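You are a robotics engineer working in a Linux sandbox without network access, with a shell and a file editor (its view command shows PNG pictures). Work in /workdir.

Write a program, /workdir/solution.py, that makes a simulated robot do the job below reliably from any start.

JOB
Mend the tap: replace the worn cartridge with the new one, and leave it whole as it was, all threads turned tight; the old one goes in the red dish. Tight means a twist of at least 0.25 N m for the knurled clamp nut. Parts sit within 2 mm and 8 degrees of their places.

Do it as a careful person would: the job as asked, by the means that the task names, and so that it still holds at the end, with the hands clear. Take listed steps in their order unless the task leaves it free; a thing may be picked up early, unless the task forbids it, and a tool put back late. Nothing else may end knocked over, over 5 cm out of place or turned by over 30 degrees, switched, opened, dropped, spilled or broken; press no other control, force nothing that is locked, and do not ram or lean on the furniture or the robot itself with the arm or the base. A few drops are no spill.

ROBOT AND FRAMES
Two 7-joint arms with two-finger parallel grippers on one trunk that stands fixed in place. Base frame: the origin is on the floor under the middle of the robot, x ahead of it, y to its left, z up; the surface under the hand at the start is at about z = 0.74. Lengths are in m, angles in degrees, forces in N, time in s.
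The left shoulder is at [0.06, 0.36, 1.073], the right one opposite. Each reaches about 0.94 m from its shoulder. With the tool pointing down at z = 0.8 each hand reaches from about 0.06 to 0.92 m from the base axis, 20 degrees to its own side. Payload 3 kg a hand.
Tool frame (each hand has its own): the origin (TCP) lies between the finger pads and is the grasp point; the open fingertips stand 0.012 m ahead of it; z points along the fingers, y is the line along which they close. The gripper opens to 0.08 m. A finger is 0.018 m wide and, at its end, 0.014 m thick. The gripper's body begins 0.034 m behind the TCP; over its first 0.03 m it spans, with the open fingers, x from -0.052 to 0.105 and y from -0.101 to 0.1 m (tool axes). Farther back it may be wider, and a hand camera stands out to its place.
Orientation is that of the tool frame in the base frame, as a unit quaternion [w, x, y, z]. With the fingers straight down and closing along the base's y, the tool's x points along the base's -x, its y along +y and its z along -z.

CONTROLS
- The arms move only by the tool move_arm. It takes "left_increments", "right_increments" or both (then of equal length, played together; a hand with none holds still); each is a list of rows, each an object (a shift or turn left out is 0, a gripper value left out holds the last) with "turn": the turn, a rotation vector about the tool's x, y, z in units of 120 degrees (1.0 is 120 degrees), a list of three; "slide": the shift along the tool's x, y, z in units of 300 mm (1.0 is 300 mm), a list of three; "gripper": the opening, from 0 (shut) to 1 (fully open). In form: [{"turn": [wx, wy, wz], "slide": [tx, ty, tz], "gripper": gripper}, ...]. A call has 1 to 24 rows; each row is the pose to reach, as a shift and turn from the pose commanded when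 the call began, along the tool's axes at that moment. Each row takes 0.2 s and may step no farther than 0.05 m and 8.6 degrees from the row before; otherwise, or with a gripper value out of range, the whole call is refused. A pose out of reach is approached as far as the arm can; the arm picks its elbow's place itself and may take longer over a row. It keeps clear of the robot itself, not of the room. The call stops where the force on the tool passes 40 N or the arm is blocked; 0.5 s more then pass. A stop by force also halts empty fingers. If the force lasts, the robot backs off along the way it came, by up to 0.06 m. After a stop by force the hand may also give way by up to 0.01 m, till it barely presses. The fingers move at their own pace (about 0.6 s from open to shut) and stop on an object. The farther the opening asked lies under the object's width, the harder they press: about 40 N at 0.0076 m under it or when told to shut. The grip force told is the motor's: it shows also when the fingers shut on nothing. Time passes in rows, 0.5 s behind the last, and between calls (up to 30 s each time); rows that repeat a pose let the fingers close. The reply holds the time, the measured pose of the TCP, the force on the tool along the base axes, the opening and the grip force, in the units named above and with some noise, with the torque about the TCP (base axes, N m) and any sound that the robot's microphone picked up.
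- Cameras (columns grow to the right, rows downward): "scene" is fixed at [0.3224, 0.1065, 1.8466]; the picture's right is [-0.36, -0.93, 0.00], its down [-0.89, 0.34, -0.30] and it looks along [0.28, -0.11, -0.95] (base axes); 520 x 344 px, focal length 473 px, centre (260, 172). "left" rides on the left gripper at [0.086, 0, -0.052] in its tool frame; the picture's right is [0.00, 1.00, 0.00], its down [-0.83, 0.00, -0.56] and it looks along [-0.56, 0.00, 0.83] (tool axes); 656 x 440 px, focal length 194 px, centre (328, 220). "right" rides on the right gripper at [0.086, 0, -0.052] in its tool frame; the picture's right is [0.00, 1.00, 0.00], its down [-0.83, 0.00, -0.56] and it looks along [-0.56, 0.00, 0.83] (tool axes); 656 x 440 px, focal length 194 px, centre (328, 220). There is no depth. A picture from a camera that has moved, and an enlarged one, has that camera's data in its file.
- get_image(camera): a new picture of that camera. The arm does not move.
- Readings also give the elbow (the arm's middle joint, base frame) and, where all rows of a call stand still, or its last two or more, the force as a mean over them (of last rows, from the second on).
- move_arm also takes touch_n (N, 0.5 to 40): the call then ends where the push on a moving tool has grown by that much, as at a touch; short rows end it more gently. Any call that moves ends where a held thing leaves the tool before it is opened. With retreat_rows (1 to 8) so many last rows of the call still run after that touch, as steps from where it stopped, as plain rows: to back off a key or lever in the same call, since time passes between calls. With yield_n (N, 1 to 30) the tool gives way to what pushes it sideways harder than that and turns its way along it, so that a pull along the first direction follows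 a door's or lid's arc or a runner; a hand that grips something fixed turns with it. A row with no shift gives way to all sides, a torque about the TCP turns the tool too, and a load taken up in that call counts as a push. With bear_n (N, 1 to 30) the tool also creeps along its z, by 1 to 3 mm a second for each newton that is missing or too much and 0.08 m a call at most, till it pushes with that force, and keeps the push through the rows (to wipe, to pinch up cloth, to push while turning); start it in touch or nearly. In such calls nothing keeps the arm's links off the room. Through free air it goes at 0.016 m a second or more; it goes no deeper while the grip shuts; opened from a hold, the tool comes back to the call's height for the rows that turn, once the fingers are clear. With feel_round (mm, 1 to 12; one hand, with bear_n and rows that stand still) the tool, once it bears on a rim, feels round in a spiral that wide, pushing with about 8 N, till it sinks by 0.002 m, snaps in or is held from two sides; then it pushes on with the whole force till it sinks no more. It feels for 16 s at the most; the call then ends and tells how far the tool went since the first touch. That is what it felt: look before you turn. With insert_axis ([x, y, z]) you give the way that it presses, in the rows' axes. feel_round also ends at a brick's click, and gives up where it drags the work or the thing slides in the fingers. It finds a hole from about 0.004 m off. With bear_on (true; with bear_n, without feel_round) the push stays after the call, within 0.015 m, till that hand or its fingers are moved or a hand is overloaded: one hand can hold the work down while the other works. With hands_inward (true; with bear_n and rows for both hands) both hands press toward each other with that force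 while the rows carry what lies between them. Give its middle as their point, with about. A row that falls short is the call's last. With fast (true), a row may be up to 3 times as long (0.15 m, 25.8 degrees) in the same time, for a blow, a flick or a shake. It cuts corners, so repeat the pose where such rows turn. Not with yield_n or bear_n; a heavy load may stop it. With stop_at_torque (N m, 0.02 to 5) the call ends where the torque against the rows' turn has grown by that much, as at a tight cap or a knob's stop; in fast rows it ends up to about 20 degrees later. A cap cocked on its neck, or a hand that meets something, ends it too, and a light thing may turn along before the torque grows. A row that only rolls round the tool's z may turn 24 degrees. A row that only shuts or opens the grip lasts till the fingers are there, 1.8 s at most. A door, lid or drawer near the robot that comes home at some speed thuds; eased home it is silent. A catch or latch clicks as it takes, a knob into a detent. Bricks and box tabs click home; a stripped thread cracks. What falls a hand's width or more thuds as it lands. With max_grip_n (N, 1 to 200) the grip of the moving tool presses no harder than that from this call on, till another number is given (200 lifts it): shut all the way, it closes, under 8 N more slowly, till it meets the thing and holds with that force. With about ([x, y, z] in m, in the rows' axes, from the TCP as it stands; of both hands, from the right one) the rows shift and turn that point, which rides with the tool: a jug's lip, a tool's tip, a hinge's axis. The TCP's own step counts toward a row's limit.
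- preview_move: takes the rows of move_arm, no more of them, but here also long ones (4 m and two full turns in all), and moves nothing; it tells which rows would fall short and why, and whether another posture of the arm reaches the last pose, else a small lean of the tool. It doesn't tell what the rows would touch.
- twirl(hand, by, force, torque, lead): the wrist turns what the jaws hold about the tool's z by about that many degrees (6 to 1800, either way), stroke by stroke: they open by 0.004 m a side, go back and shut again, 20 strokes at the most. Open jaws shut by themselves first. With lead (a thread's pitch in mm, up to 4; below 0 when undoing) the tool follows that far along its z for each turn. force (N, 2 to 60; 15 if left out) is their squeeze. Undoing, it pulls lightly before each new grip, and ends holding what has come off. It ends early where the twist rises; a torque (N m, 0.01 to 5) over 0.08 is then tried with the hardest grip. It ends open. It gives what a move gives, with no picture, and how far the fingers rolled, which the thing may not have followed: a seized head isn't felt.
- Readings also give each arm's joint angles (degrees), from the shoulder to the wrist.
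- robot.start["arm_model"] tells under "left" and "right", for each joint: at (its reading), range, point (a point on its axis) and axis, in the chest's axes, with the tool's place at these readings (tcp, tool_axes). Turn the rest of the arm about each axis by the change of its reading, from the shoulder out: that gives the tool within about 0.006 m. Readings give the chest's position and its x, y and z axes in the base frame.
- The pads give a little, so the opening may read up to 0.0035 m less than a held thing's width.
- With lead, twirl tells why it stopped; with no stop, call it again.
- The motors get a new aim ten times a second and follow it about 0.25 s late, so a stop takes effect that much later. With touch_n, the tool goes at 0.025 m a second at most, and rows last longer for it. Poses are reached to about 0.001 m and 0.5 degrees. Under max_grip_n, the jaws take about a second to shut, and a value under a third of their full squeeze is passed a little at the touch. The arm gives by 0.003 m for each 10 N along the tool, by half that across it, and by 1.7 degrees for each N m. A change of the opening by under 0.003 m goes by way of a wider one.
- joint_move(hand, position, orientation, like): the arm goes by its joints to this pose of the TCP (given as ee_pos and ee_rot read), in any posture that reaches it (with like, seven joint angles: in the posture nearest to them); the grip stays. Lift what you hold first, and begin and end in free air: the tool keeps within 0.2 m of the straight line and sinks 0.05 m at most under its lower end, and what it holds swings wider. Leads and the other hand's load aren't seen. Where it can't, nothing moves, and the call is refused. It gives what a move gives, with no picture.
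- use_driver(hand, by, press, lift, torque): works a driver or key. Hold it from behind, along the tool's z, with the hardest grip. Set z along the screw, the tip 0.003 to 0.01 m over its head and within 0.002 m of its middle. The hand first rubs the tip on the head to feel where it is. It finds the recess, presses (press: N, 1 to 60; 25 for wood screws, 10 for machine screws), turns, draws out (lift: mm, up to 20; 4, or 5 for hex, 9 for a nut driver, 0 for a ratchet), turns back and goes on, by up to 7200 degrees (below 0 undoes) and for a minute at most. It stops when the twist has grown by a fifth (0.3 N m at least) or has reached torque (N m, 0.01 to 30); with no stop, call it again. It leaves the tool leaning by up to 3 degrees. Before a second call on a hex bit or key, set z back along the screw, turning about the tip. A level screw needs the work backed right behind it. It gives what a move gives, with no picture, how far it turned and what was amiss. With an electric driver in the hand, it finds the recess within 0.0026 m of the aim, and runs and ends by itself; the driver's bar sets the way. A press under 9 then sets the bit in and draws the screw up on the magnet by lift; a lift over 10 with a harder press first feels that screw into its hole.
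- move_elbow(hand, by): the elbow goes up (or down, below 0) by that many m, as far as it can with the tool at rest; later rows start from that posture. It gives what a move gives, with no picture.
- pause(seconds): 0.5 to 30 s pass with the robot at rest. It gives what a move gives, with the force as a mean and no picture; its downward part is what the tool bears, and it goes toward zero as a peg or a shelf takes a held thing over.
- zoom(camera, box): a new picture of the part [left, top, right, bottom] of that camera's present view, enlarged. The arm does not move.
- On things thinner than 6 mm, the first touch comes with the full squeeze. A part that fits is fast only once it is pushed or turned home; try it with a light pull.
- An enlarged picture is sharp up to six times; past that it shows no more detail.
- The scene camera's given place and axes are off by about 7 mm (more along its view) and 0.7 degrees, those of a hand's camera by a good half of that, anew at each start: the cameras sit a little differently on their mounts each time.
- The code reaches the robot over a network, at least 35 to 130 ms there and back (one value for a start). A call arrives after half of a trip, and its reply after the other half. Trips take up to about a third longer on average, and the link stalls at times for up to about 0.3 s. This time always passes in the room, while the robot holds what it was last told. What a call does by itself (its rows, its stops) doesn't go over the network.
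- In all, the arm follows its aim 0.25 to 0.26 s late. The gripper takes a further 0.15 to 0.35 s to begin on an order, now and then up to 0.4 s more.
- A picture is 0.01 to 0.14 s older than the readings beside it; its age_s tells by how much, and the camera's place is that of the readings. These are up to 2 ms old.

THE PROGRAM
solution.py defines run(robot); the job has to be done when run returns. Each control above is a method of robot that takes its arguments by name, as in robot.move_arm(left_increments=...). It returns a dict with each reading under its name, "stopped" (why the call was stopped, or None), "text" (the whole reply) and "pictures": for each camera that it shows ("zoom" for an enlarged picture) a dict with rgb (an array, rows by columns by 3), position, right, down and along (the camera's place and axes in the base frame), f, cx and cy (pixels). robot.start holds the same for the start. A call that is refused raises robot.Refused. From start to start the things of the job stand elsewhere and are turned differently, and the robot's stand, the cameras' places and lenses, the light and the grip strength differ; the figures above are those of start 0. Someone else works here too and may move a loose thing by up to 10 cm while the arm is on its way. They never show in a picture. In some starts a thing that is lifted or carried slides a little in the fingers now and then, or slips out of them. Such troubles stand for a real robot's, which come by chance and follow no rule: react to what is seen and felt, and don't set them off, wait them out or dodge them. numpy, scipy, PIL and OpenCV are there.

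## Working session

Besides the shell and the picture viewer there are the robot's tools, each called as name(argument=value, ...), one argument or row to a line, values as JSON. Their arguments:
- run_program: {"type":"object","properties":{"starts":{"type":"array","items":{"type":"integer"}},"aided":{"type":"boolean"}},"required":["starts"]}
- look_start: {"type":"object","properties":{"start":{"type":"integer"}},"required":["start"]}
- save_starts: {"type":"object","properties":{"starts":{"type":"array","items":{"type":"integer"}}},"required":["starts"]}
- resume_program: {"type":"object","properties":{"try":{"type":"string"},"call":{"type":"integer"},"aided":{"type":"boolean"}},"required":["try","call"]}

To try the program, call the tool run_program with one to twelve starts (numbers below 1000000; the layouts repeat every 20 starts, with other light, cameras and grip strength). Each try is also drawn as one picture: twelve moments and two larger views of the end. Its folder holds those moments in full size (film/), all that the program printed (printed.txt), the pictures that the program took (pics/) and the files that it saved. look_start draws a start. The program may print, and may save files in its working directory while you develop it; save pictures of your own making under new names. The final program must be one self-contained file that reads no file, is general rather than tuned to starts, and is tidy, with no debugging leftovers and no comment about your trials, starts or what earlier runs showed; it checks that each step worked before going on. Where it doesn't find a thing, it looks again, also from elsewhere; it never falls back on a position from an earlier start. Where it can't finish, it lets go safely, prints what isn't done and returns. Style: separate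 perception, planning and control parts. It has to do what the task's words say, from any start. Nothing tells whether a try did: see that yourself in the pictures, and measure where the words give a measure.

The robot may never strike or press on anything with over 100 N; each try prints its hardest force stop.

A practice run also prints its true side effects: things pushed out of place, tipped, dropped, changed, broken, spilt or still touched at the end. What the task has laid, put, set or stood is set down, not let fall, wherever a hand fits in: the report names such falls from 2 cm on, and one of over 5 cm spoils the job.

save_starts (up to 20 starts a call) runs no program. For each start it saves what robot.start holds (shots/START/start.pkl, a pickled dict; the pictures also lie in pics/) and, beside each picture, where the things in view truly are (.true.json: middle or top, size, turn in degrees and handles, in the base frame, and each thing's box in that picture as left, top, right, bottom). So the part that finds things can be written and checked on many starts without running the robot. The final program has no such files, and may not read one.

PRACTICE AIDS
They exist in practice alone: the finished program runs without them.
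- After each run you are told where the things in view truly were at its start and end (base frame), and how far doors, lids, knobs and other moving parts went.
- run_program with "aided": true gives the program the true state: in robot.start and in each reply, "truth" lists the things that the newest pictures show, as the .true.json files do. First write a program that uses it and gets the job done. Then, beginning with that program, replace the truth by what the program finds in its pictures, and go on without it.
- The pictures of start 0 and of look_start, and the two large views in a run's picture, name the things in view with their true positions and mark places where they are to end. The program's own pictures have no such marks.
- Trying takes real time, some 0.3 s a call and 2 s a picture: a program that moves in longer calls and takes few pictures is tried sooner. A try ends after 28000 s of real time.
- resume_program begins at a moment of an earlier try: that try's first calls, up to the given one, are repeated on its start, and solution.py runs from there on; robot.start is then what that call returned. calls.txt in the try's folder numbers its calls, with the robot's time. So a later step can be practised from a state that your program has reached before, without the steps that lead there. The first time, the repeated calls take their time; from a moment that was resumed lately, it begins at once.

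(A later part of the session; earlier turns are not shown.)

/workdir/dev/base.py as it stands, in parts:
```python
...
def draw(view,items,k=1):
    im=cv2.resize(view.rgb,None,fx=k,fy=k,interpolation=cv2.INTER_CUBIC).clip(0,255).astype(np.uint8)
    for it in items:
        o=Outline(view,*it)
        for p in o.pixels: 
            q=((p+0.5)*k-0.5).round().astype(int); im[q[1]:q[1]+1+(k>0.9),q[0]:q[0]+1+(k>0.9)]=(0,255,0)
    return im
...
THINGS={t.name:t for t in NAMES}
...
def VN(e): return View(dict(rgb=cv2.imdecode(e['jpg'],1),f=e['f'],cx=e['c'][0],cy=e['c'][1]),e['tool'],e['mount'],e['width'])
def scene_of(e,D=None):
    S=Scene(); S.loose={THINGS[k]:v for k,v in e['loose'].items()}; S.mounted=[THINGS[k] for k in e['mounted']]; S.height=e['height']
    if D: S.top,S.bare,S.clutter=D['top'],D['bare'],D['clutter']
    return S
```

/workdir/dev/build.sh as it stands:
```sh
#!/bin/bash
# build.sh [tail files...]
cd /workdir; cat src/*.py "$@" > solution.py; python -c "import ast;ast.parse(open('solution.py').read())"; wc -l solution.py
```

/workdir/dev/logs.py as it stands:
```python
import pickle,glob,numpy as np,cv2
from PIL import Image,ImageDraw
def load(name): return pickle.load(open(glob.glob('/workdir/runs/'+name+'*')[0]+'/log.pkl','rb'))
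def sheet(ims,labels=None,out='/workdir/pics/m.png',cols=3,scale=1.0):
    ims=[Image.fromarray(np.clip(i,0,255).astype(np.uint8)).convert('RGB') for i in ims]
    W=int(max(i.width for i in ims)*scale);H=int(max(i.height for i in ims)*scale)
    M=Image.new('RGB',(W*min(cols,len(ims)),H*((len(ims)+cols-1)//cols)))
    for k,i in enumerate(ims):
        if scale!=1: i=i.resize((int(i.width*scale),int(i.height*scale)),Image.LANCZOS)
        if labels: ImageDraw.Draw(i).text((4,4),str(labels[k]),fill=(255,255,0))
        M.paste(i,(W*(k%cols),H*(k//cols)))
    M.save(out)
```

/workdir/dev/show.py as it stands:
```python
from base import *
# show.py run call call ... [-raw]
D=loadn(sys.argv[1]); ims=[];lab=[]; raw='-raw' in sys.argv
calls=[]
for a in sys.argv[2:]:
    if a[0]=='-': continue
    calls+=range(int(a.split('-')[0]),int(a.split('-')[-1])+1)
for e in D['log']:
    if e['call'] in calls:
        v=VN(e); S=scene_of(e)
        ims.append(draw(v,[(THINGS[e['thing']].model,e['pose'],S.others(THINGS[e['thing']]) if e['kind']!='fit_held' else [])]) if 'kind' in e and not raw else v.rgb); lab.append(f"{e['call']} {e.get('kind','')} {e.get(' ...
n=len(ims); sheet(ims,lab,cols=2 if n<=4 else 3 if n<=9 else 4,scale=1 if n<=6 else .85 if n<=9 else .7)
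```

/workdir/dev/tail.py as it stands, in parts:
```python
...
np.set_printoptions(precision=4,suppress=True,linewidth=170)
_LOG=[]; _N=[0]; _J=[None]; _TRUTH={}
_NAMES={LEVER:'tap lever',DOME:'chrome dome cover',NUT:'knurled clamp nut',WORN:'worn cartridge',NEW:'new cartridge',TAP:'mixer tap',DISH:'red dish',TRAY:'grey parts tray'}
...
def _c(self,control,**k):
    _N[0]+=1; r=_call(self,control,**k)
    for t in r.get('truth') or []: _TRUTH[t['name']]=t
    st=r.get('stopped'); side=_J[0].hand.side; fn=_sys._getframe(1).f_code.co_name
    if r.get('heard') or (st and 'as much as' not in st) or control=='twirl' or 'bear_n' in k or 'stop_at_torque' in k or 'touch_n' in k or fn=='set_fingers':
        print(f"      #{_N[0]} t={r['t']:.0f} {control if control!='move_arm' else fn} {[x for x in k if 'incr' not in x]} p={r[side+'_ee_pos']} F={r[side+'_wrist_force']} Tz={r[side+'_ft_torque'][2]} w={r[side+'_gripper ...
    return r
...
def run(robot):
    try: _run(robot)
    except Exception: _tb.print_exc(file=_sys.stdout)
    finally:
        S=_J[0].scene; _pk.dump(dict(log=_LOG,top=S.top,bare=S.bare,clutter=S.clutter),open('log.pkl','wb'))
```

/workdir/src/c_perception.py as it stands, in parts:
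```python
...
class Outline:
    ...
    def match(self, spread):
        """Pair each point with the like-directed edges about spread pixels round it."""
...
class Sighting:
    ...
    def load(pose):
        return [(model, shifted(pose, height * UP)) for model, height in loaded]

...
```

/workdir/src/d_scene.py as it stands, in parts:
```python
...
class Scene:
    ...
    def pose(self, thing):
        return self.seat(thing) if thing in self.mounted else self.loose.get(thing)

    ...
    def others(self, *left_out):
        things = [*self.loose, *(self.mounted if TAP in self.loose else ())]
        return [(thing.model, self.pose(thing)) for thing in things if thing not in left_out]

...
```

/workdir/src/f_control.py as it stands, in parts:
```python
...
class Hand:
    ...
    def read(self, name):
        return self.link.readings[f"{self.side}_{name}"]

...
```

```bash
cd /workdir && cat > dev/lg.sh <<'E'
#!/bin/bash
# lg.sh run from to  (call numbers)
d=$(ls -d /workdir/runs/$1* | head -1); f=$d/log.txt; [ -f $f ] || f=$d/printed.txt
awk -v a=${2:-0} -v b=${3:-99999} '{ if (match($0,/#[0-9]+/)) n=substr($0,RSTART+1,RLENGTH-1)+0; if (n>=a && n<=b) print }' $f | sed 's/; the commanded pose.*//; s/stopped in row \([0-9]*\) ([a-z]* hand): the force on the tool changed by as much as was asked/TOUCH\1/; s/ ttilt 0//; s/ tilt=0.0//; s/ ([0-9.]*s)$//; s/  */ /g' | cut -c1-${4:-190}
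E
chmod +x dev/lg.sh; dev/lg.sh 029_start7 0 130 | grep -v fit_around | head -60; sed -n 55,75p runs/029_start4/calls.txt | cut -c1-250
```

```text
 calibrate s=0.51 mount [ 3.43 1.56 -5.84 0.39 -0.24 -0.3 ] tap [0.5619 0.0117 0.7397] -62.42
 calibrate s=0.51 mount [-3.94 -1.67 -0.43 -0.11 0.23 -0.01] tap [0.5618 0.0115 0.7397] -62.37
#55 t=73 pick ['lever'] left
 #58 fit_again tap s=0.56 p=[0.562 0.0116 0.7397] yaw=-62.4 err [-0.5 0.6 0.2] tyaw -62.0
 #60 t=92 play ['touch_n'] p=[0.5618, 0.0126, 0.8906] F=[-0.2, -0.1, -0.6] Tz=-0.05 w=0.0721 g=0.1 
 #61 fit_again lever s=0.34 p=[0.5622 0.0108 0.8737] yaw=-62.3 err [ 0.1 -0.4 -1.2] tyaw -62.0
 #62 t=94 play ['touch_n'] p=[0.5614, 0.0112, 0.8907] F=[-0.4, -0.7, 1.3] Tz=0.02 w=0.0721 g=0.1 
 #63 t=95 set_fingers [] p=[0.5617, 0.0115, 0.8906] F=[-0.3, -0.5, 0.4] Tz=-0.04 w=0.0419 g=27.1 
 #64 t=98 play ['touch_n'] p=[0.5617, 0.0117, 0.9146] F=[0.5, 0.3, -1.6] Tz=0.01 w=0.0419 g=27.6 pop 
#65 t=99 park [] left
 #68 fit_held lever s=0.40 p=[0.5613 0.5096 0.7587] yaw=-19.8 tilt=0.2 change [ 0. -0.1 -0.1] [-0.1 0. 0.1] hold [-0.7 -0.1 16.8] err [ 0.2 0.1 -1.2] tyaw -20.0
 #69 t=108 play ['touch_n'] p=[0.5593, 0.5101, 0.7646] F=[0.4, 0.4, -0.6] Tz=0.03 w=0.0419 g=27.6 
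 #70 t=110 play ['touch_n'] p=[0.5595, 0.5111, 0.7569] F=[0.0, -0.2, -0.5] Tz=0.01 w=0.0419 g=27.2 TOUCH6
 #71 t=111 set_fingers [] p=[0.5595, 0.5111, 0.7569] F=[-0.3, 0.0, -0.3] Tz=0.0 w=0.0716 g=0.2 
 #73 fit_again lever s=0.47 p=[0.5599 0.5113 0.7397] yaw=-20.3 err [-0.1 0.5 -1.2] tyaw -20.0
#73 t=113 pick ['dome cover'] left
 #75 fit_again tap s=0.53 p=[0.5617 0.0117 0.7397] yaw=-62.3 err [-0.7 0.8 0.2] tyaw -62.0
 #78 t=124 play ['touch_n'] p=[0.5623, 0.0119, 0.862] F=[0.2, -0.6, -0.7] Tz=-0.05 w=0.0797 g=0.0 
 #79 fit_again dome cover s=0.32 p=[0.562 0.0107 0.8467] yaw=-62.3 err [-0. -1.3 0.7] tyaw -62.0
 #80 t=126 set_fingers [] p=[0.5623, 0.0119, 0.862] F=[-0.3, -1.1, 0.0] Tz=-0.01 w=0.055 g=28.5 
 #81 t=129 play ['touch_n'] p=[0.5624, 0.0111, 0.9114] F=[-0.4, 0.4, -1.2] Tz=-0.02 w=0.055 g=28.1 
#82 t=131 park [] left
 #85 fit_held dome cover s=0.37 p=[0.6788 0.1103 0.7601] yaw=-39.8 tilt=0.4 change [ 0.8 -0.1 -0.6] [0.1 0.3 0. ] hold [-0.3 -0.2 14.7] err [-0.1 -0.7 0.1] tyaw -40.0
 #86 t=138 play ['touch_n'] p=[0.6801, 0.1105, 0.7617] F=[-0.2, -0.3, -0.4] Tz=-0.05 w=0.055 g=27.8 
 #87 t=140 play ['touch_n'] p=[0.6805, 0.1099, 0.7547] F=[-0.8, -0.8, -0.5] Tz=0.02 w=0.055 g=28.0 TOUCH6
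 #88 t=141 set_fingers [] p=[0.6805, 0.1098, 0.7547] F=[0.2, 0.5, -0.7] Tz=0.01 w=0.0797 g=0.0 
 #90 fit_again dome cover s=0.56 p=[0.6806 0.1095 0.7397] yaw=-40.0 err [ 0.6 -0.5 0.7] tyaw -41.0
#90 t=143 pick ['clamp nut'] left
 #92 fit_again tap s=0.52 p=[0.5619 0.0116 0.7397] yaw=-62.3 err [-0.6 0.7 0.2] tyaw -62.0
 #94 t=151 play ['touch_n'] p=[0.562, 0.0111, 0.8621] F=[-1.0, 0.7, -0.2] Tz=0.0 w=0.0797 g=0.1 
 #95 fit_again clamp nut s=0.46 p=[0.5619 0.011 0.8477] yaw=-62.3 err [-0.1 -1. -0.3] tyaw -62.0
 #96 t=228 twirl ['hand', 'force', 'by', 'lead'] p=[0.5619, 0.0115, 0.8682] F=[0.0, -0.9, -0.6] Tz=0.01 w=0.0707 g=0.0 -891.0
 #97 t=261 twirl ['hand', 'force', 'by', 'lead'] p=[0.5616, 0.0123, 0.8749] F=[0.9, 0.3, -0.2] Tz=-0.01 w=0.047 g=17.4 it has come off its thread and is still held -360.0
 #98 t=261 set_fingers [] p=[0.5616, 0.0123, 0.8747] F=[0.0, 0.1, 0.1] Tz=0.01 w=0.0469 g=30.7 
 #99 t=265 play ['touch_n'] p=[0.5615, 0.0123, 0.9251] F=[0.2, 0.3, -0.7] Tz=0.03 w=0.0469 g=30.7 
#100 t=267 park [] left
 #103 fit_held clamp nut s=0.48 p=[0.6998 0.5599 0.7561] yaw=19.9 tilt=0.1 change [-1.1 -0.1 3.4] [-0. -0.3 0. ] hold [-1.2 -0.1 17.7] err [ 0.8 -0.1 -0.9] tyaw 20.0
 #104 t=275 play ['touch_n'] p=[0.6978, 0.5599, 0.7657] F=[0.4, -0.2, -0.8] Tz=0.02 w=0.0466 g=30.0 
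 #105 t=277 play ['touch_n'] p=[0.6987, 0.5596, 0.7574] F=[-0.4, 0.9, 0.4] Tz=0.03 w=0.0466 g=30.3 TOUCH7
 #106 t=278 set_fingers [] p=[0.6988, 0.5594, 0.7574] F=[0.0, 0.6, 0.1] Tz=-0.02 w=0.0776 g=0.0 
 #108 fit_again clamp nut s=0.49 p=[0.6989 0.5602 0.7397] yaw=20.0 err [-0.1 0.2 -0.3] tyaw 20.0
#108 t=280 discard [] left
#108 t=280 pick ['worn cartridge'] left
 #110 fit_again tap s=0.48 p=[0.5616 0.0118 0.7397] yaw=-62.4 err [-0.8 0.8 0.2] tyaw -62.0
 #113 t=291 play ['touch_n'] p=[0.5625, 0.011, 0.8728] F=[-0.6, -0.1, -0.5] Tz=-0.02 w=0.0536 g=0.0 
 #114 fit_again worn cartridge s=0.43 p=[0.5615 0.0119 0.8197] yaw=-62.6 err [-0.5 -0.1 -1. ] tyaw -62.0
 #115 t=293 set_fingers [] p=[0.5623, 0.0113, 0.8731] F=[-1.1, -0.1, 0.8] Tz=0.04 w=0.0237 g=27.1 
 #116 t=296 play ['touch_n'] p=[0.5624, 0.0112, 0.9148] F=[-0.5, -0.3, 0.1] Tz=0.01 w=0.0237 g=27.9 
 #119 fit_again red dish s=0.28 p=[ 0.6738 -0.2517 0.7397] yaw=30.0 err [-0.2 0.3 -0.3] tyaw -60.0
 #121 fit_held worn cartridge s=0.43 p=[ 0.6729 -0.2524 0.7635] yaw=-120.4 tilt=0.4 change [ 0.7 -0.2 -0.4] [ 0.5 -0.5 0.6] hold [-0.7 0.1 52.7] err [-0.3 0.4 -0.3] tyaw -120.0 ttilt 1
 #122 fit_again red dish s=0.23 p=[ 0.6734 -0.2512 0.7397] yaw=30.1 err [-0.6 0.8 -0.3] tyaw -60.0
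 #123 t=306 play ['touch_n'] p=[0.6744, -0.2512, 0.8044] F=[1.0, 0.1, 0.1] Tz=-0.01 w=0.0237 g=27.0 
 #124 t=308 play ['touch_n'] p=[0.6734, -0.2521, 0.797] F=[0.6, 0.6, -0.7] Tz=-0.02 w=0.0237 g=27.6 TOUCH6
 #125 t=309 set_fingers [] p=[0.6735, -0.2519, 0.797] F=[0.5, -0.4, 0.4] Tz=-0.02 w=0.0539 g=0.1 
 #127 fit_again worn cartridge s=0.46 p=[ 0.6731 -0.2524 0.7437] yaw=-119.6 err [ 0.1 -0.4 -0. ] tyaw -119.0
 #128 fit_again red dish s=0.28 p=[ 0.6737 -0.2518 0.7397] yaw=30.1 err [-0.3 0.2 -0.3] tyaw -60.0
#128 t=311 fit ['new cartridge'] right
#128 t=311 pick ['new cartridge'] right
 #130 fit_again new cartridge s=0.13 p=[ 0.5544 -0.0096 0.7577] yaw=151.4 err [ 40.4 -371.6 17. ] tyaw -127.0
Trying to fit the new cartridge: the new cartridge is not where it was.
55 94.0 s move_arm
56 94.0 s zoom
57 96.0 s move_arm
58 97.8 s move_arm
59 99.0 s move_arm
60 101.4 s move_arm
61 101.5 s zoom
62 105.4 s move_arm
63 105.5 s zoom
64 106.9 s move_arm
65 108.7 s move_arm
66 111.3 s move_arm
67 111.4 s zoom
68 113.1 s move_arm
69 116.7 s move_arm
70 118.3 s move_arm
71 121.8 s move_arm
72 124.2 s move_arm
73 124.3 s zoom
74 126.1 s move_arm
75 127.8 s move_arm
```

```bash
cd /workdir && dev/lg.sh 029_start7 0 56 140| grep fit_around; dev/lg.sh 029_start7 130 215 130 | grep -E "fit_a|Trying|pick" | awk '{ if ($2!="fit_around" || $0 ~ /s=0.(2[2-9]|[3-9])/) print }' | head -30; cd dev; python show.py 029_start7 44-55
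```

```text
 #6 fit_around tap s=0.13 p=[1.1031 0.2333 0.74 ] yaw=92.3 err [527. 273.4 0.5] tyaw -62.0
 #7 fit_around tap s=0.20 p=[0.5647 0.0108 0.74 ] yaw=-59.8 err [3.3 0.5 0.5] tyaw -62.0
 #8 fit_around tap s=0.22 p=[0.564 0.0099 0.74 ] yaw=-61.0 err [ 2.1 -0.8 0.5] tyaw -62.0
 #9 fit_around tap s=0.11 p=[0.6329 0.3045 0.74 ] yaw=-91.8 err [ 57.1 290.4 0.5] tyaw -62.0
 #10 fit_around tap s=0.15 p=[ 0.8708 -0.1107 0.74 ] yaw=-89.8 err [ 296. -124.8 0.5] tyaw -62.0
 #11 fit_around tap s=0.10 p=[0.6313 0.3061 0.74 ] yaw=-90.7 err [ 55.9 292.1 0.5] tyaw -62.0
 #13 fit_around tap s=0.13 p=[1.1096 0.0643 0.74 ] yaw=90.0 err [534.6 104.4 0.5] tyaw -62.0
 #14 fit_around tap s=0.38 p=[0.5593 0.0125 0.74 ] yaw=-62.3 err [-3.1 1.6 0.5] tyaw -62.0
 #44 fit_around red dish s=0.30 p=[ 0.6736 -0.2517 0.7397] yaw=30.0 err [-0.4 0.3 -0.3] tyaw -60.0
 #45 fit_around red dish s=0.27 p=[ 0.6744 -0.2532 0.7397] yaw=30.2 err [ 0.4 -1.2 -0.3] tyaw -60.0
 #46 fit_around red dish s=0.29 p=[ 0.675 -0.254 0.7397] yaw=30.0 err [ 1. -2. -0.3] tyaw -60.0
 #47 fit_around red dish s=0.20 p=[ 0.6626 -0.2571 0.7397] yaw=29.8 err [-11.4 -5.1 -0.3] tyaw -60.0
 #48 fit_around red dish s=0.25 p=[ 0.6703 -0.2458 0.7397] yaw=30.0 err [-3.7 6.2 -0.3] tyaw -60.0
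 #49 fit_around red dish s=0.06 p=[ 0.9347 -0.4393 0.7397] yaw=79.1 err [ 260.7 -187.3 -0.3] tyaw -60.0
 #51 fit_around tray s=0.40 p=[0.6556 0.3103 0.7397] yaw=89.4 err [-3.4 -1.7 0.2] tyaw -93.0
 #53 fit_around new cartridge s=0.25 p=[0.5491 0.0124 0.7577] yaw=140.0 err [ 35.1 -349.6 17. ] tyaw -127.0
 #54 fit_around new cartridge s=0.12 p=[1.1197 0.1093 0.7397] yaw=20.9 err [ 605.7 -252.7 -1. ] tyaw -127.0
 #55 fit_around new cartridge s=0.48 p=[ 0.5669 -0.0218 0.7577] yaw=20.6 err [ 52.9 -383.8 17. ] tyaw -127.0
 #130 fit_again new cartridge s=0.13 p=[ 0.5544 -0.0096 0.7577] yaw=151.4 err [ 40.4 -371.6 17. ] tyaw -127.0
Trying to fit the new cartridge: the new cartridge is not where it was.
#130 t=315 pick ['new cartridge'] right
 #134 fit_around new cartridge s=0.26 p=[ 0.6049 -0.0127 0.7752] yaw=-152.4 tilt=90.0 err [ 74. -342.6 -1.8] tyaw -127.0
 #143 fit_again new cartridge s=0.09 p=[ 0.6164 -0.0171 0.7752] yaw=-152.5 tilt=90.0 err [ 85.7 -346.9 -1.8] tyaw -127.0
Trying to fit the new cartridge: the new cartridge is not where it was.
#143 t=336 pick ['new cartridge'] right
 #156 fit_around new cartridge s=0.27 p=[ 0.5676 -0.0459 0.7752] yaw=27.7 tilt=90.0 err [ 70.5 -440. -1.8] tyaw -127.0
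 #158 fit_around new cartridge s=0.27 p=[ 0.5676 -0.0458 0.7752] yaw=27.6 tilt=90.0 err [ 70.4 -440. -1.8] tyaw -127.0
 #159 fit_around new cartridge s=0.30 p=[0.5149 0.0544 0.7752] yaw=28.6 tilt=90.0 err [ 18.3 -339.4 -1.8] tyaw -127.0
 #164 fit_again new cartridge s=0.07 p=[0.5149 0.044 0.7752] yaw=28.6 tilt=90.0 err [ 18.3 -349.8 -1.8] tyaw -127.0
Trying to fit the new cartridge: the new cartridge is not where it was.
#164 t=374 pick ['new cartridge'] right
 #169 fit_around new cartridge s=0.22 p=[0.4957 0.0141 0.7752] yaw=118.5 tilt=90.0 err [ 13.6 -330.7 -1.8] tyaw -127.0
 #171 fit_around new cartridge s=0.27 p=[ 0.6078 -0.0201 0.7752] yaw=-152.3 tilt=90.0 err [ 77. -350. -1.8] tyaw -127.0
 #172 fit_around new cartridge s=0.22 p=[0.4954 0.014 0.7752] yaw=118.1 tilt=90.0 err [ 13.4 -330.9 -1.8] tyaw -127.0
 #175 fit_around new cartridge s=0.27 p=[ 0.6078 -0.0201 0.7752] yaw=-152.3 tilt=90.0 err [ 77. -350. -1.8] tyaw -127.0
 #178 fit_again new cartridge s=0.09 p=[ 0.6189 -0.021 0.7752] yaw=-152.3 tilt=90.0 err [ 88.1 -350.9 -1.8] tyaw -127.0
Trying to fit the new cartridge: the new cartridge is not where it was.
#178 t=399 pick ['new cartridge'] right
 #191 fit_around new cartridge s=0.25 p=[0.5228 0.0079 0.7752] yaw=28.9 tilt=90.0 err [ 26.3 -385.8 -1.8] tyaw -127.0
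 #192 fit_around new cartridge s=0.30 p=[0.5146 0.0535 0.7752] yaw=28.4 tilt=90.0 err [ 17.9 -340.4 -1.8] tyaw -127.0
 #194 fit_around new cartridge s=0.27 p=[ 0.5671 -0.0469 0.7752] yaw=27.5 tilt=90.0 err [ 69.9 -441. -1.8] tyaw -127.0
 #199 fit_again new cartridge s=0.08 p=[0.5137 0.0434 0.7752] yaw=29.4 tilt=90.0 err [ 17.4 -350.2 -1.8] tyaw -127.0
Trying to fit the new cartridge: the new cartridge is not where it was.
#199 t=438 pick ['new cartridge'] right
 #202 fit_around new cartridge s=0.22 p=[0.4957 0.0138 0.7752] yaw=118.1 tilt=90.0 err [ 13.7 -331.1 -1.8] tyaw -127.0
 #204 fit_around new cartridge s=0.22 p=[0.4958 0.0139 0.7752] yaw=118.1 tilt=90.0 err [ 13.8 -331. -1.8] tyaw -127.0
 #206 fit_around new cartridge s=0.22 p=[0.4957 0.0139 0.7752] yaw=118.0 tilt=90.0 err [ 13.7 -331.1 -1.8] tyaw -127.0
 #207 fit_around new cartridge s=0.22 p=[0.4958 0.0139 0.7752] yaw=118.1 tilt=90.0 err [ 13.8 -331.1 -1.8] tyaw -127.0
```

View /workdir/pics/m.png

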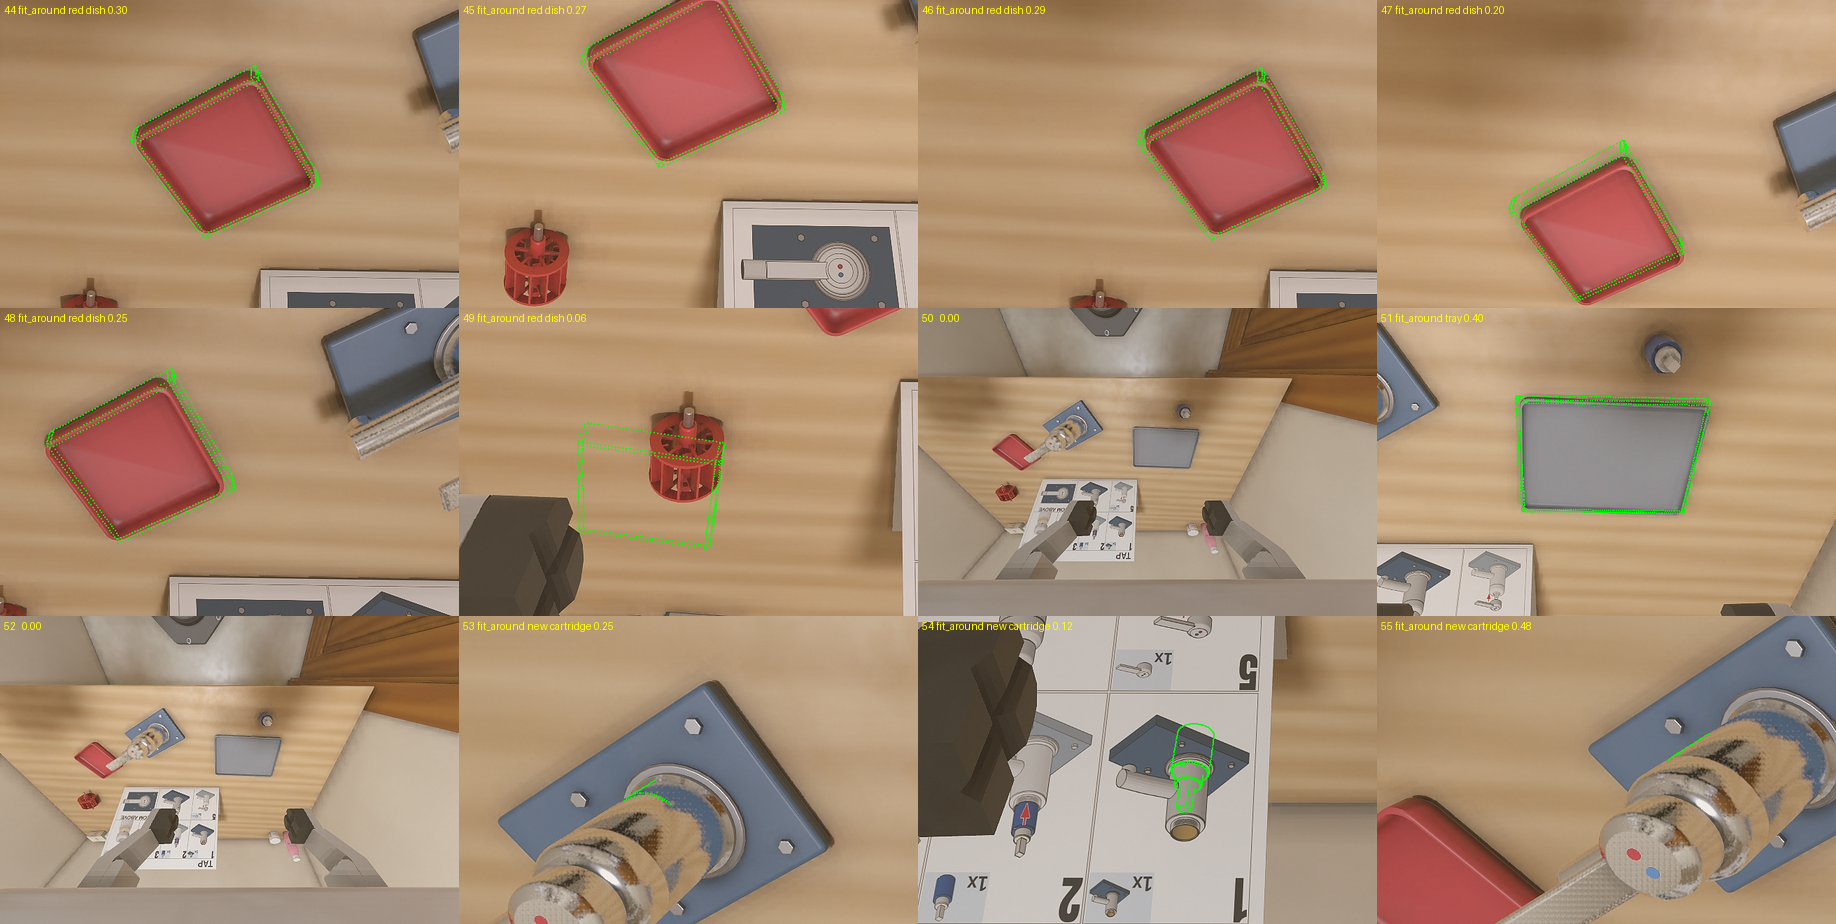

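```bash
cd /workdir && dev/lg.sh 029_start3 0 400 150 | grep -B3 -m2 "Trying to fit the lever"; dev/lg.sh 029_start3 0 400 | grep -E "fit_again (tap|red)" | awk '{print $1,$3,$4,$5}' | tr '\n' ';' | cut -c1-900; echo; dev/lg.sh 029_start5 211 214;  dev/lg.sh 029_start4 0 70 | grep -B3 -A2 Trying;  dev/lg.sh 029_start1 0 400 150| grep -B4 -E "Trying to fit the (clamp|lever: it)" | head -70
```

```text
 #233 t=572 play ['touch_n'] p=[0.5582, -0.4427, 0.777] F=[0.0, -0.5, -0.2] Tz=0.02 w=0.0417 g=26.6 
#234 t=575 seat [] right
 #236 fit_again tap s=0.00 p=[ 0.6117 -0.024 0.7397] yaw=-129.8 err [-9.7 -9.7 0.2] tyaw -130.0
Trying to fit the lever: the tap is not where it was.
--
 #259 fit_around tap s=0.35 p=[ 0.6202 -0.0145 0.7397] yaw=-129.7 err [-1.1 -0.3 0.2] tyaw -130.0
#259 t=613 seat [] right
 #261 fit_again tap s=0.00 p=[ 0.6106 -0.0241 0.7397] yaw=-129.7 err [-10.7 -9.9 0.2] tyaw -130.0
Trying to fit the lever: the tap is not where it was.
#51 tap s=0.53 p=[;#70 tap s=0.48 p=[;#88 tap s=0.48 p=[;#107 tap s=0.50 p=[;#116 red dish s=0.32;#120 red dish s=0.21;#131 red dish s=0.30;#134 red dish s=0.20;#145 red dish s=0.28;#148 red dish s=0.21;#159 red dish s=0.28;#162 red dish s=0.22;#168 red dish s=0.27;#179 tap s=0.46 p=[;#198 tap s=0.46 p=[;#218 tap s=0.48 p=[;#236 tap s=0.00 p=[;#261 tap s=0.00 p=[;#286 tap s=0.00 p=[;#312 tap s=0.00 p=[;#342 tap s=0.05 p=[;#369 tap s=0.00 p=[;#399 tap s=0.00 p=[;

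#211 t=629 seat [] right
 #213 fit_again tap s=0.22 p=[ 0.4406 -0.0044 0.7398] yaw=-41.3 err [-2. 13.8 0.3] tyaw -41.0
 #44 fit_around new cartridge s=0.37 p=[0.6487 0.1486 0.7443] yaw=-0.1 err [-0.3 -0.4 0.6] tyaw 89.0
#44 t=70 pick ['lever'] left
 #45 t=74 play [] p=[0.4387, 0.3927, 1.1504] F=[-1.1, 0.6, 0.3] Tz=-0.02 w=0.0801 g=0.1 stopped in row 5 (left hand): the arm was blocked
Trying to take the lever off: the left arm did not get to its goal.
#45 t=74 pick ['lever'] left
 #47 fit_again tap s=0.51 p=[ 0.5823 -0.108 0.7403] yaw=-108.1 err [-0.1 1.3 0.8] tyaw -108.0
 #203 fit_on_tap new cartridge s=0.43 p=[ 0.5154 -0.1205 0.8204] yaw=-49.1 tilt=0.2 gap [-0.3 -0.2 0.7] err [ 0.5 -0.4 -0.3] tyaw -49.0
#204 t=397 fit ['clamp nut'] left
#204 t=397 pick ['clamp nut'] left
 #205 t=401 play [] p=[0.4417, 0.3076, 1.1009] F=[-0.1, -0.4, -0.4] Tz=0.03 w=0.0539 g=0.2 stopped in row 12 (left hand): the arm was blocked
Trying to fit the clamp nut: the left arm did not get to its goal.
--
 #211 t=411 set_fingers [] p=[0.4384, -0.2602, 0.7542] F=[-0.3, 0.2, 0.5] Tz=0.04 w=0.0484 g=37.4 
 #212 t=414 play ['touch_n'] p=[0.4386, -0.261, 0.775] F=[-0.1, 0.1, -1.3] Tz=0.02 w=0.0483 g=37.4 
#213 t=416 seat [] right
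 #214 t=418 play [] p=[0.438, -0.2599, 0.9658] F=[0.1, -0.6, -0.4] Tz=0.03 w=0.0483 g=37.5 stopped in row 2 (left hand): the arm was blocked (forearm 
Trying to fit the clamp nut: the left arm did not get to its goal.
#214 t=418 fit ['clamp nut'] right
#214 t=418 seat [] right
 #215 t=420 play [] p=[0.438, -0.2601, 0.9657] F=[-0.3, -0.7, -0.2] Tz=-0.01 w=0.0483 g=37.6 stopped in row 4 (left hand): the arm was blocked
Trying to fit the clamp nut: the left arm did not get to its goal.
--
 #224 t=567 twirl ['hand', 'force', 'by', 'lead', 'torque'] p=[0.5144, -0.121, 0.8641] F=[0.1, 0.6, -0.9] Tz=-0.01 w=0.0734 g=0.1 362.0
 #225 t=598 twirl ['hand', 'force', 'by', 'lead', 'torque'] p=[0.5144, -0.1209, 0.864] F=[2.3, -0.9, 0.2] Tz=-0.23 w=0.0472 g=19.3 the arm has no room
 #226 t=628 twirl ['hand', 'force', 'by', 'lead', 'torque'] p=[0.5144, -0.1209, 0.864] F=[-0.4, -0.1, 1.6] Tz=0.02 w=0.0472 g=19.1 the arm has no room
 #229 fit_on_tap clamp nut s=0.48 p=[ 0.5147 -0.1204 0.8475] yaw=-48.7 tilt=0.4 gap [-1. 0.4 -0.3] err [-0.4 0.5 -0.5] tyaw -65.0
Trying to fit the clamp nut: it does not get tight.
--
 #305 t=974 play ['touch_n'] p=[0.4699, -0.571, 0.7666] F=[0.2, -0.1, -1.4] Tz=-0.02 w=0.0412 g=32.3 
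 #306 t=976 play ['touch_n'] p=[0.4696, -0.5704, 0.7574] F=[0.6, 0.0, 0.1] Tz=0.0 w=0.0412 g=32.5 TOUCH7
 #307 t=978 set_fingers [] p=[0.4696, -0.5704, 0.7574] F=[-0.4, -0.4, -0.8] Tz=0.02 w=0.0719 g=0.0 
 #310 fit_again lever s=0.40 p=[ 0.4588 -0.5751 0.7397] yaw=-90.2 err [ 1.7 -0.1 -1.2] tyaw -93.0
Trying to fit the lever: it does not go onto its seat.
--
 #339 t=1090 play ['touch_n'] p=[0.4398, -0.2505, 0.7645] F=[0.0, -0.2, -0.3] Tz=-0.01 w=0.0417 g=35.6 
 #340 t=1092 play ['touch_n'] p=[0.4406, -0.2506, 0.7569] F=[0.3, -0.2, -0.6] Tz=0.0 w=0.0417 g=35.1 TOUCH6
 #341 t=1093 set_fingers [] p=[0.4406, -0.2505, 0.7569] F=[0.1, -1.6, 0.0] Tz=0.01 w=0.0719 g=0.1 
 #343 fit_again lever s=0.42 p=[ 0.441 -0.2509 0.7397] yaw=-120.3 err [ 0.8 -0.3 -1.2] tyaw -120.0
Trying to fit the lever: it does not go onto its seat.
```

```bash
cd /workdir && dev/lg.sh 029_start1 218 228 220; grep -E "#22[2-6] " runs/029_start1/printed.txt | cut -c100-400; dev/lg.sh 029_start1 229 304 150 | grep -v fit_around | tail -32; dev/lg.sh 029_start12 0 400 150| grep -B5 -A3 -E "Trying to take" ; cd dev; python - <<'E'
from base import *
ims=[];lab=[]
for run,call in (('029_start3',236),('029_start5',213),('029_start10',174),('029_start8',92),('029_start2',401),('029_start4',207)):
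    D=pickle.load(open('/workdir/runs/'+run+'/log.pkl','rb')); e=[e for e in D['log'] if e['call']==call][0]; v=VN(e); S=scene_of(e); th=THINGS[e['thing']]
    ims.append(draw(v,[(th.model,e['pose'],S.others(th)+([(THINGS[e['held'][0]].model,e['tool']@e['held'][1])] if e['held'] else []))])); lab.append(f"{run} {call} {e['thing']} {e['score']:.2f}")
sheet(ims,lab,cols=3,scale=.9)
E
```

```text
 #219 fit_held clamp nut s=0.45 p=[ 0.5167 -0.1201 0.9042] yaw=-48.8 tilt=0.3 change [ 0. -0.1 0.2] [ 0.1 -0. 0. ] hold [-0. -0.1 14.7] err [ 0.7 0.8 -0.8] tyaw -49.0
 #220 t=429 play ['touch_n'] p=[0.5156, -0.1204, 0.8681] F=[0.7, -0.3, 0.6] Tz=-0.01 w=0.0484 g=37.9 TOUCH19
 #221 t=430 set_fingers [] p=[0.5156, -0.1204, 0.8681] F=[0.0, 0.9, -0.5] Tz=0.01 w=0.0782 g=0.1 
 #223 t=501 twirl ['hand', 'force', 'by', 'lead', 'torque'] p=[0.5157, -0.1205, 0.8621] F=[0.6, 0.3, -0.4] Tz=-0.03 w=0.0736 g=0.1 1090.0
 #224 t=567 twirl ['hand', 'force', 'by', 'lead', 'torque'] p=[0.5144, -0.121, 0.8641] F=[0.1, 0.6, -0.9] Tz=-0.01 w=0.0734 g=0.1 362.0
 #225 t=598 twirl ['hand', 'force', 'by', 'lead', 'torque'] p=[0.5144, -0.1209, 0.864] F=[2.3, -0.9, 0.2] Tz=-0.23 w=0.0472 g=19.3 the arm has no room for the strokes 2.0
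 #226 t=628 twirl ['hand', 'force', 'by', 'lead', 'torque'] p=[0.5144, -0.1209, 0.864] F=[-0.4, -0.1, 1.6] Tz=0.02 w=0.0472 g=19.1 the arm has no room for the strokes 2.0
, 0.3, -0.4] Tz=-0.03 w=0.0736 g=0.1   1090.0
 0.6, -0.9] Tz=-0.01 w=0.0734 g=0.1   362.0
 -0.9, 0.2] Tz=-0.23 w=0.0472 g=19.3  the arm has no room for the strokes 2.0
, -0.1, 1.6] Tz=0.02 w=0.0472 g=19.1  the arm has no room for the strokes 2.0
 #259 fit_again dome cover s=0.38 p=[ 0.5491 -0.5403 0.7397] yaw=-100.0 err [ 0.1 -0.3 0.7] tyaw -100.0
 #260 t=888 set_fingers [] p=[0.5504, -0.5401, 0.7547] F=[-0.2, -0.3, -0.2] Tz=0.0 w=0.0548 g=34.4 
 #261 t=890 play ['touch_n'] p=[0.55, -0.5399, 0.7745] F=[1.0, -0.1, 1.1] Tz=0.0 w=0.0548 g=35.3 
#262 t=892 seat [] right
 #264 fit_again tap s=0.46 p=[ 0.5146 -0.1214 0.7397] yaw=-49.5 err [0.1 0.1 0.2] tyaw -50.0
 #266 fit_held dome cover s=0.29 p=[ 0.5136 -0.1207 0.9027] yaw=-49.5 tilt=0.4 change [ 0. -0.1 -0.2] [ 0. -0. 0.] hold [ 1.3 -0.1 14.8] err [-0.4 -0.
 #267 t=903 play ['touch_n'] p=[0.5152, -0.12, 0.8616] F=[0.1, 0.2, 0.0] Tz=0.02 w=0.0548 g=35.2 TOUCH20
 #268 t=904 set_fingers [] p=[0.5151, -0.1201, 0.8616] F=[0.6, -0.5, -0.9] Tz=-0.01 w=0.0799 g=0.1 
 #269 fit_on_tap dome cover s=0.30 p=[ 0.5145 -0.1214 0.8469] yaw=-49.5 tilt=0.2 gap [-0. -0.1 0.2] err [-0.4 -0.4 0.9] tyaw -50.0
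#270 t=906 fit ['lever'] right
#270 t=906 pick ['lever'] right
 #272 fit_again lever s=0.45 p=[ 0.4487 -0.5512 0.7397] yaw=-160.6 err [-0.4 -0.5 -1.2] tyaw -160.0
 #275 t=916 play ['touch_n'] p=[0.4498, -0.5515, 0.7563] F=[0.7, 0.0, -0.7] Tz=-0.01 w=0.0717 g=0.0 
 #276 fit_again lever s=0.04 p=[ 0.4559 -0.5397 0.7397] yaw=137.4 err [ 6.8 127.4 -1.2] tyaw -145.0
Trying to fit the lever: the lever is not where it was.
#276 t=916 fit ['lever'] right
#276 t=916 pick ['lever'] right
 #283 fit_again lever s=0.36 p=[ 0.4515 -0.6241 0.7397] yaw=-141.7 err [ 0.8 -1.2 -1.2] tyaw -145.0
 #285 t=935 play ['touch_n'] p=[0.4509, -0.6236, 0.7564] F=[-1.1, 0.5, -0.6] Tz=0.02 w=0.0717 g=0.1 
 #286 fit_again lever s=0.35 p=[ 0.4518 -0.624 0.7397] yaw=35.3 err [55.5 39.7 -1.2] tyaw -145.0
 #287 t=940 play ['touch_n'] p=[0.4517, -0.6225, 0.7571] F=[0.0, 0.5, -0.2] Tz=0.01 w=0.0717 g=0.0 
 #288 t=942 play ['touch_n'] p=[0.4516, -0.6231, 0.7574] F=[0.5, 0.4, 0.2] Tz=-0.04 w=0.0717 g=0.0 
 #289 t=944 set_fingers [] p=[0.4515, -0.6231, 0.7575] F=[-0.5, 0.2, 0.4] Tz=-0.01 w=0.0412 g=31.9 
 #290 t=946 play ['touch_n'] p=[0.4516, -0.6232, 0.7769] F=[0.8, 0.5, -1.1] Tz=0.0 w=0.0412 g=32.1 
#291 t=948 seat [] right
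 #294 fit_again tap s=0.51 p=[ 0.5139 -0.1208 0.7397] yaw=-49.5 err [-0.6 0.6 0.2] tyaw -50.0
 #296 fit_held lever s=0.15 p=[ 0.5167 -0.1262 0.9019] yaw=-54.9 tilt=1.3 change [5.5 0. 2.7] [-0.1 -1.3 5.3] hold [ 5.1 0.1 20.3] err [-16.5 -34.3 -4
#296 t=960 seat [] right
 #298 fit_again tap s=0.51 p=[ 0.5141 -0.1209 0.7397] yaw=-49.5 err [-0.3 0.5 0.2] tyaw -50.0
 #300 fit_held lever s=0.15 p=[ 0.5185 -0.1256 0.9032] yaw=-54.5 tilt=0.4 change [5.9 0. 2.5] [-0.1 -0.5 4.9] hold [ 5.5 0.1 20.1] err [-16.6 -34.4 -4
#300 t=964 park [] right
 #304 fit_held lever s=0.07 p=[ 0.4712 -0.5692 0.7544] yaw=-160.6 tilt=0.4 change [ 0. -0.2 5.2] [0.1 0. 0.6] hold [-0.3 -0.2 22.9] err [-19. 27.6 -6.
 #106 t=154 play ['touch_n'] p=[0.4984, -0.0061, 0.9121] F=[-0.3, 0.2, 0.0] Tz=0.0 w=0.0552 g=28.0 
#107 t=156 park [] right
 #110 fit_held dome cover s=0.30 p=[ 0.4494 -0.3309 0.7606] yaw=-100.0 tilt=0.2 change [ 0. 0.3 -0.2] [-0.2 -0. 0. ] hold [ 0.3 0.3 14.6] err [-0.6 0.
 #111 t=163 play ['touch_n'] p=[0.4509, -0.3295, 0.7699] F=[0.7, -0.1, 0.3] Tz=0.01 w=0.056 g=0.1 TOUCH3
 #112 t=164 play ['touch_n'] p=[0.4509, -0.3296, 0.7699] F=[-0.3, -0.1, -0.2] Tz=0.01 w=0.0541 g=26.1 TOUCH2
Trying to take the dome cover off: it did not come to rest where the table is.
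#112 t=164 park [] right
 #115 fit_held dome cover s=0.24 p=[ 0.4492 -0.3306 0.7457] yaw=-100.1 tilt=1.9 change [ 0.4 -0. 13.5] [-0.1 -2.1 -0. ] hold [ 0.7 0.2 28.1] err [-1.1
 #116 t=170 play ['touch_n'] p=[0.4513, -0.3279, 0.7759] F=[0.3, -0.4, -0.1] Tz=0.02 w=0.0541 g=27.1 
```

View /workdir/pics/m.png

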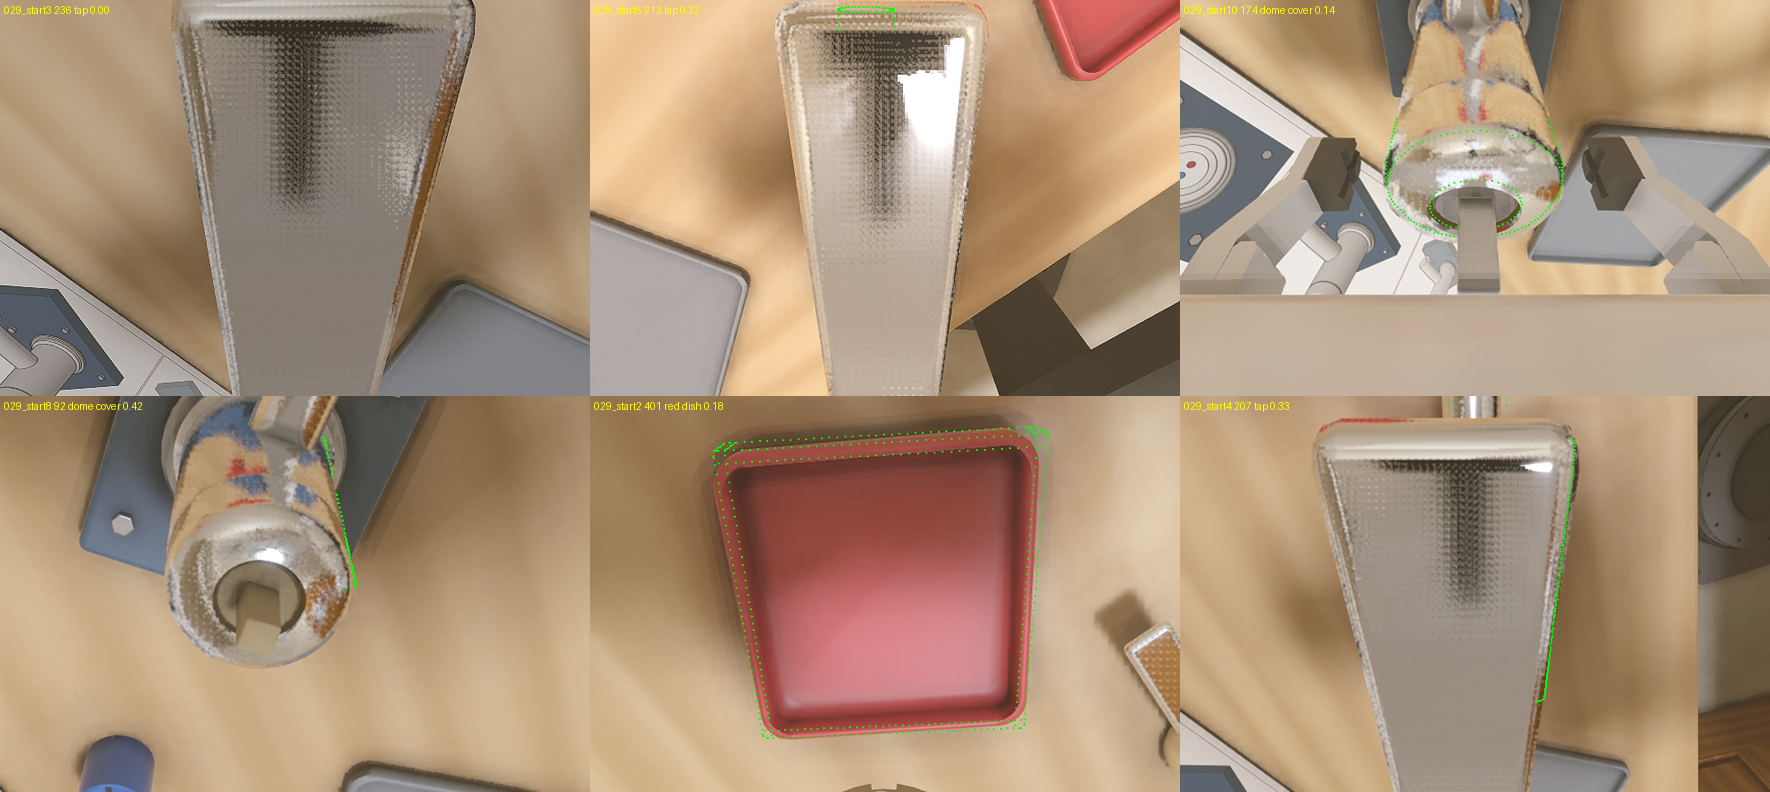

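```bash
cd /workdir && python - <<'E'
p='dev/tail.py'; s=open(p).read()
s=s.replace("_LOG=[]; _N=[0]","_F=open('log.txt','w'); _print=print; _PATH=[]\ndef print(*a,**k):\n    _print(*a,file=_F,flush=True)\n    if not str(a[0]).startswith((' ','#')): _print(f'[{_N[0]}]',*a)\n_LOG=[]; _N=[0]")
s=s.replace("    st=r.get('stopped');","    if 'left_elbow' in r: _PATH.append(dict(call=_N[0],control=control,**{k:r[k] for k in r if k.startswith(('left_','right_'))}))\n    if control=='twirl' or 'blocked' in (r.get('stopped') or ''): print('      >>',r['text'][:1500].replace('\\n',' | '))\n    st=r.get('stopped');")
s=s.replace("dict(log=_LOG,","dict(path=_PATH,log=_LOG,")
open(p,'w').write(s)
E
cat > dev/probe.py <<'E'


def run(robot):
    s=robot.start
    _print({k:s[k] for k in s if k.startswith(('left_','right_'))}); _print(s['text'][:900])
    robot.get_image(camera='scene')
E
dev/build.sh dev/tail.py dev/probe.py; ls runs/029_start9/film | head -20
```

```text
1395 solution.py
00_0s.png
01_15s.png
02_40s.png
03_53s.png
04_76s.png
05_88s.png
06_106s.png
07_121s.png
08_210s.png
09_259s.png
10_306s.png
11_331s.png
```

resume_program(
  try="029_start9",
  call=123,
)

```text
start 9: the program ran to its end; ended at 339 s after 1 calls; force stops 0; side effects: mixer cartridge is still touched; picture: runs/030_start9/film.png
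truly, at the start (base frame, m): mixer tap middle [0.672, -0.099, 0.798], turned -97.0 degrees; new cartridge middle [0.651, 0.265, 0.78], turned -104.0 degrees; chrome dome cover middle [0.675, -0.071, 0.859], turned -97.0 degrees; tap lever middle [0.671, -0.105, 0.892], turned -97.0 degrees; mixer scrap top [0.573, -0.304, 0.744], turned -78.0 degrees; red dish middle [0.573, -0.304, 0.751], turned -78.0 degrees; grey parts tray middle [0.636, 0.223, 0.746], turned -94.0 degrees
truly, at the end (base frame, m): mixer tap middle [0.672, -0.099, 0.798], turned -97.0 degrees; new cartridge middle [0.671, -0.011, 0.948], turned -89.0 degrees; chrome dome cover middle [0.551, 0.019, 0.752], turned -80.0 degrees; knurled clamp nut middle [0.733, -0.339, 0.747], turned 52.0 degrees; tap lever middle [0.614, -0.462, 0.758], turned -141.0 degrees; worn cartridge middle [0.575, -0.305, 0.78], turned -120.0 degrees; mixer scrap top [0.573, -0.304, 0.744], turned -78.0 degrees; tap leaflet middle [0.933, -0.097, 0.873], turned -84.0 degrees; grey parts tray middle [0.636, 0.223, 0.746], turned -94.0 degrees; red dish middle [0.573, -0.304, 0.751], turned -78.0 degrees
{'left_ee_pos': [0.6707, -0.0117, 0.9651], 'left_ee_rot': [0.002, 0.758, 0.652, -0.002], 'left_wrist_force': [-1.1, -0.1, -0.8], 'left_ft_torque': [0.02, 0.04, 0.01], 'left_gripper_width': 0.0233, 'left_grasp_force': 36.1, 'left_joint angles': [163.6, -75.4, -92.7, 78.5, -75.0, 90.1, -36.8], 'left_elbow': [0.3773, 0.3694, 1.1495], 'right_ee_pos': [0.4227, -0.4525, 1.1491], 'right_ee_rot': [0.002, -0.005, 1.0, -0.001], 'right_wrist_force': [0.2, 0.0, 0.2], 'right_ft_torque': [-0.02, -0.02, 0.02], 'right_gripper_width': 0.0534, 'right_grasp_force': 0.0, 'right_joint angles': [-82.8, -58.4, 47.9, 136.3, 39.3, 90.8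, -52.5], 'right_elbow': [0.0887, -0.1128, 1.2832]}
t: 338.8
left_ee_pos: [0.6707, -0.0117, 0.9651]
left_ee_rot: [0.002, 0.758, 0.652, -0.002]
left_wrist_force: [-1.1, -0.1, -0.8]
left_ft_torque: [0.02, 0.04, 0.01]
left_gripper_width: 0.0233
left_grasp_force: 36.1
left_joint angles: [163.6, -75.4, -92.7, 78.5, -75.0, 90.1, -36.8]
left_elbow: [0.3773, 0.3694, 1.1495]
left hand out of reach, approached as far as the arm can: row 7 (row 7: joint 1 at its end (1 is at the shoulder); short by 0.019 m and 0.0 degrees)
right_ee_pos: [0.4227, -0.4525, 1.1491]
right_ee_rot: [0.002, -0.005, 1.0, -0.001]
right_wrist_force: [0.2, 0.0, 0.2]
right_ft_torque: [-0.02, -0.02, 0.02]
right_gripper_width: 0.0534
right_grasp_force: 0.0
right_joint angles: [-82.8, -58.4, 47.9, 136.3, 39.3, 90.8, -52.5]
right_elbow: [0.0887, -0.1128, 1.2832]
left joints allow a turn about the tool's z of: [170.0, -150.0]
chest position: [0.0, 0.0001, 1.0729]
chest axes: [[1.0,
```

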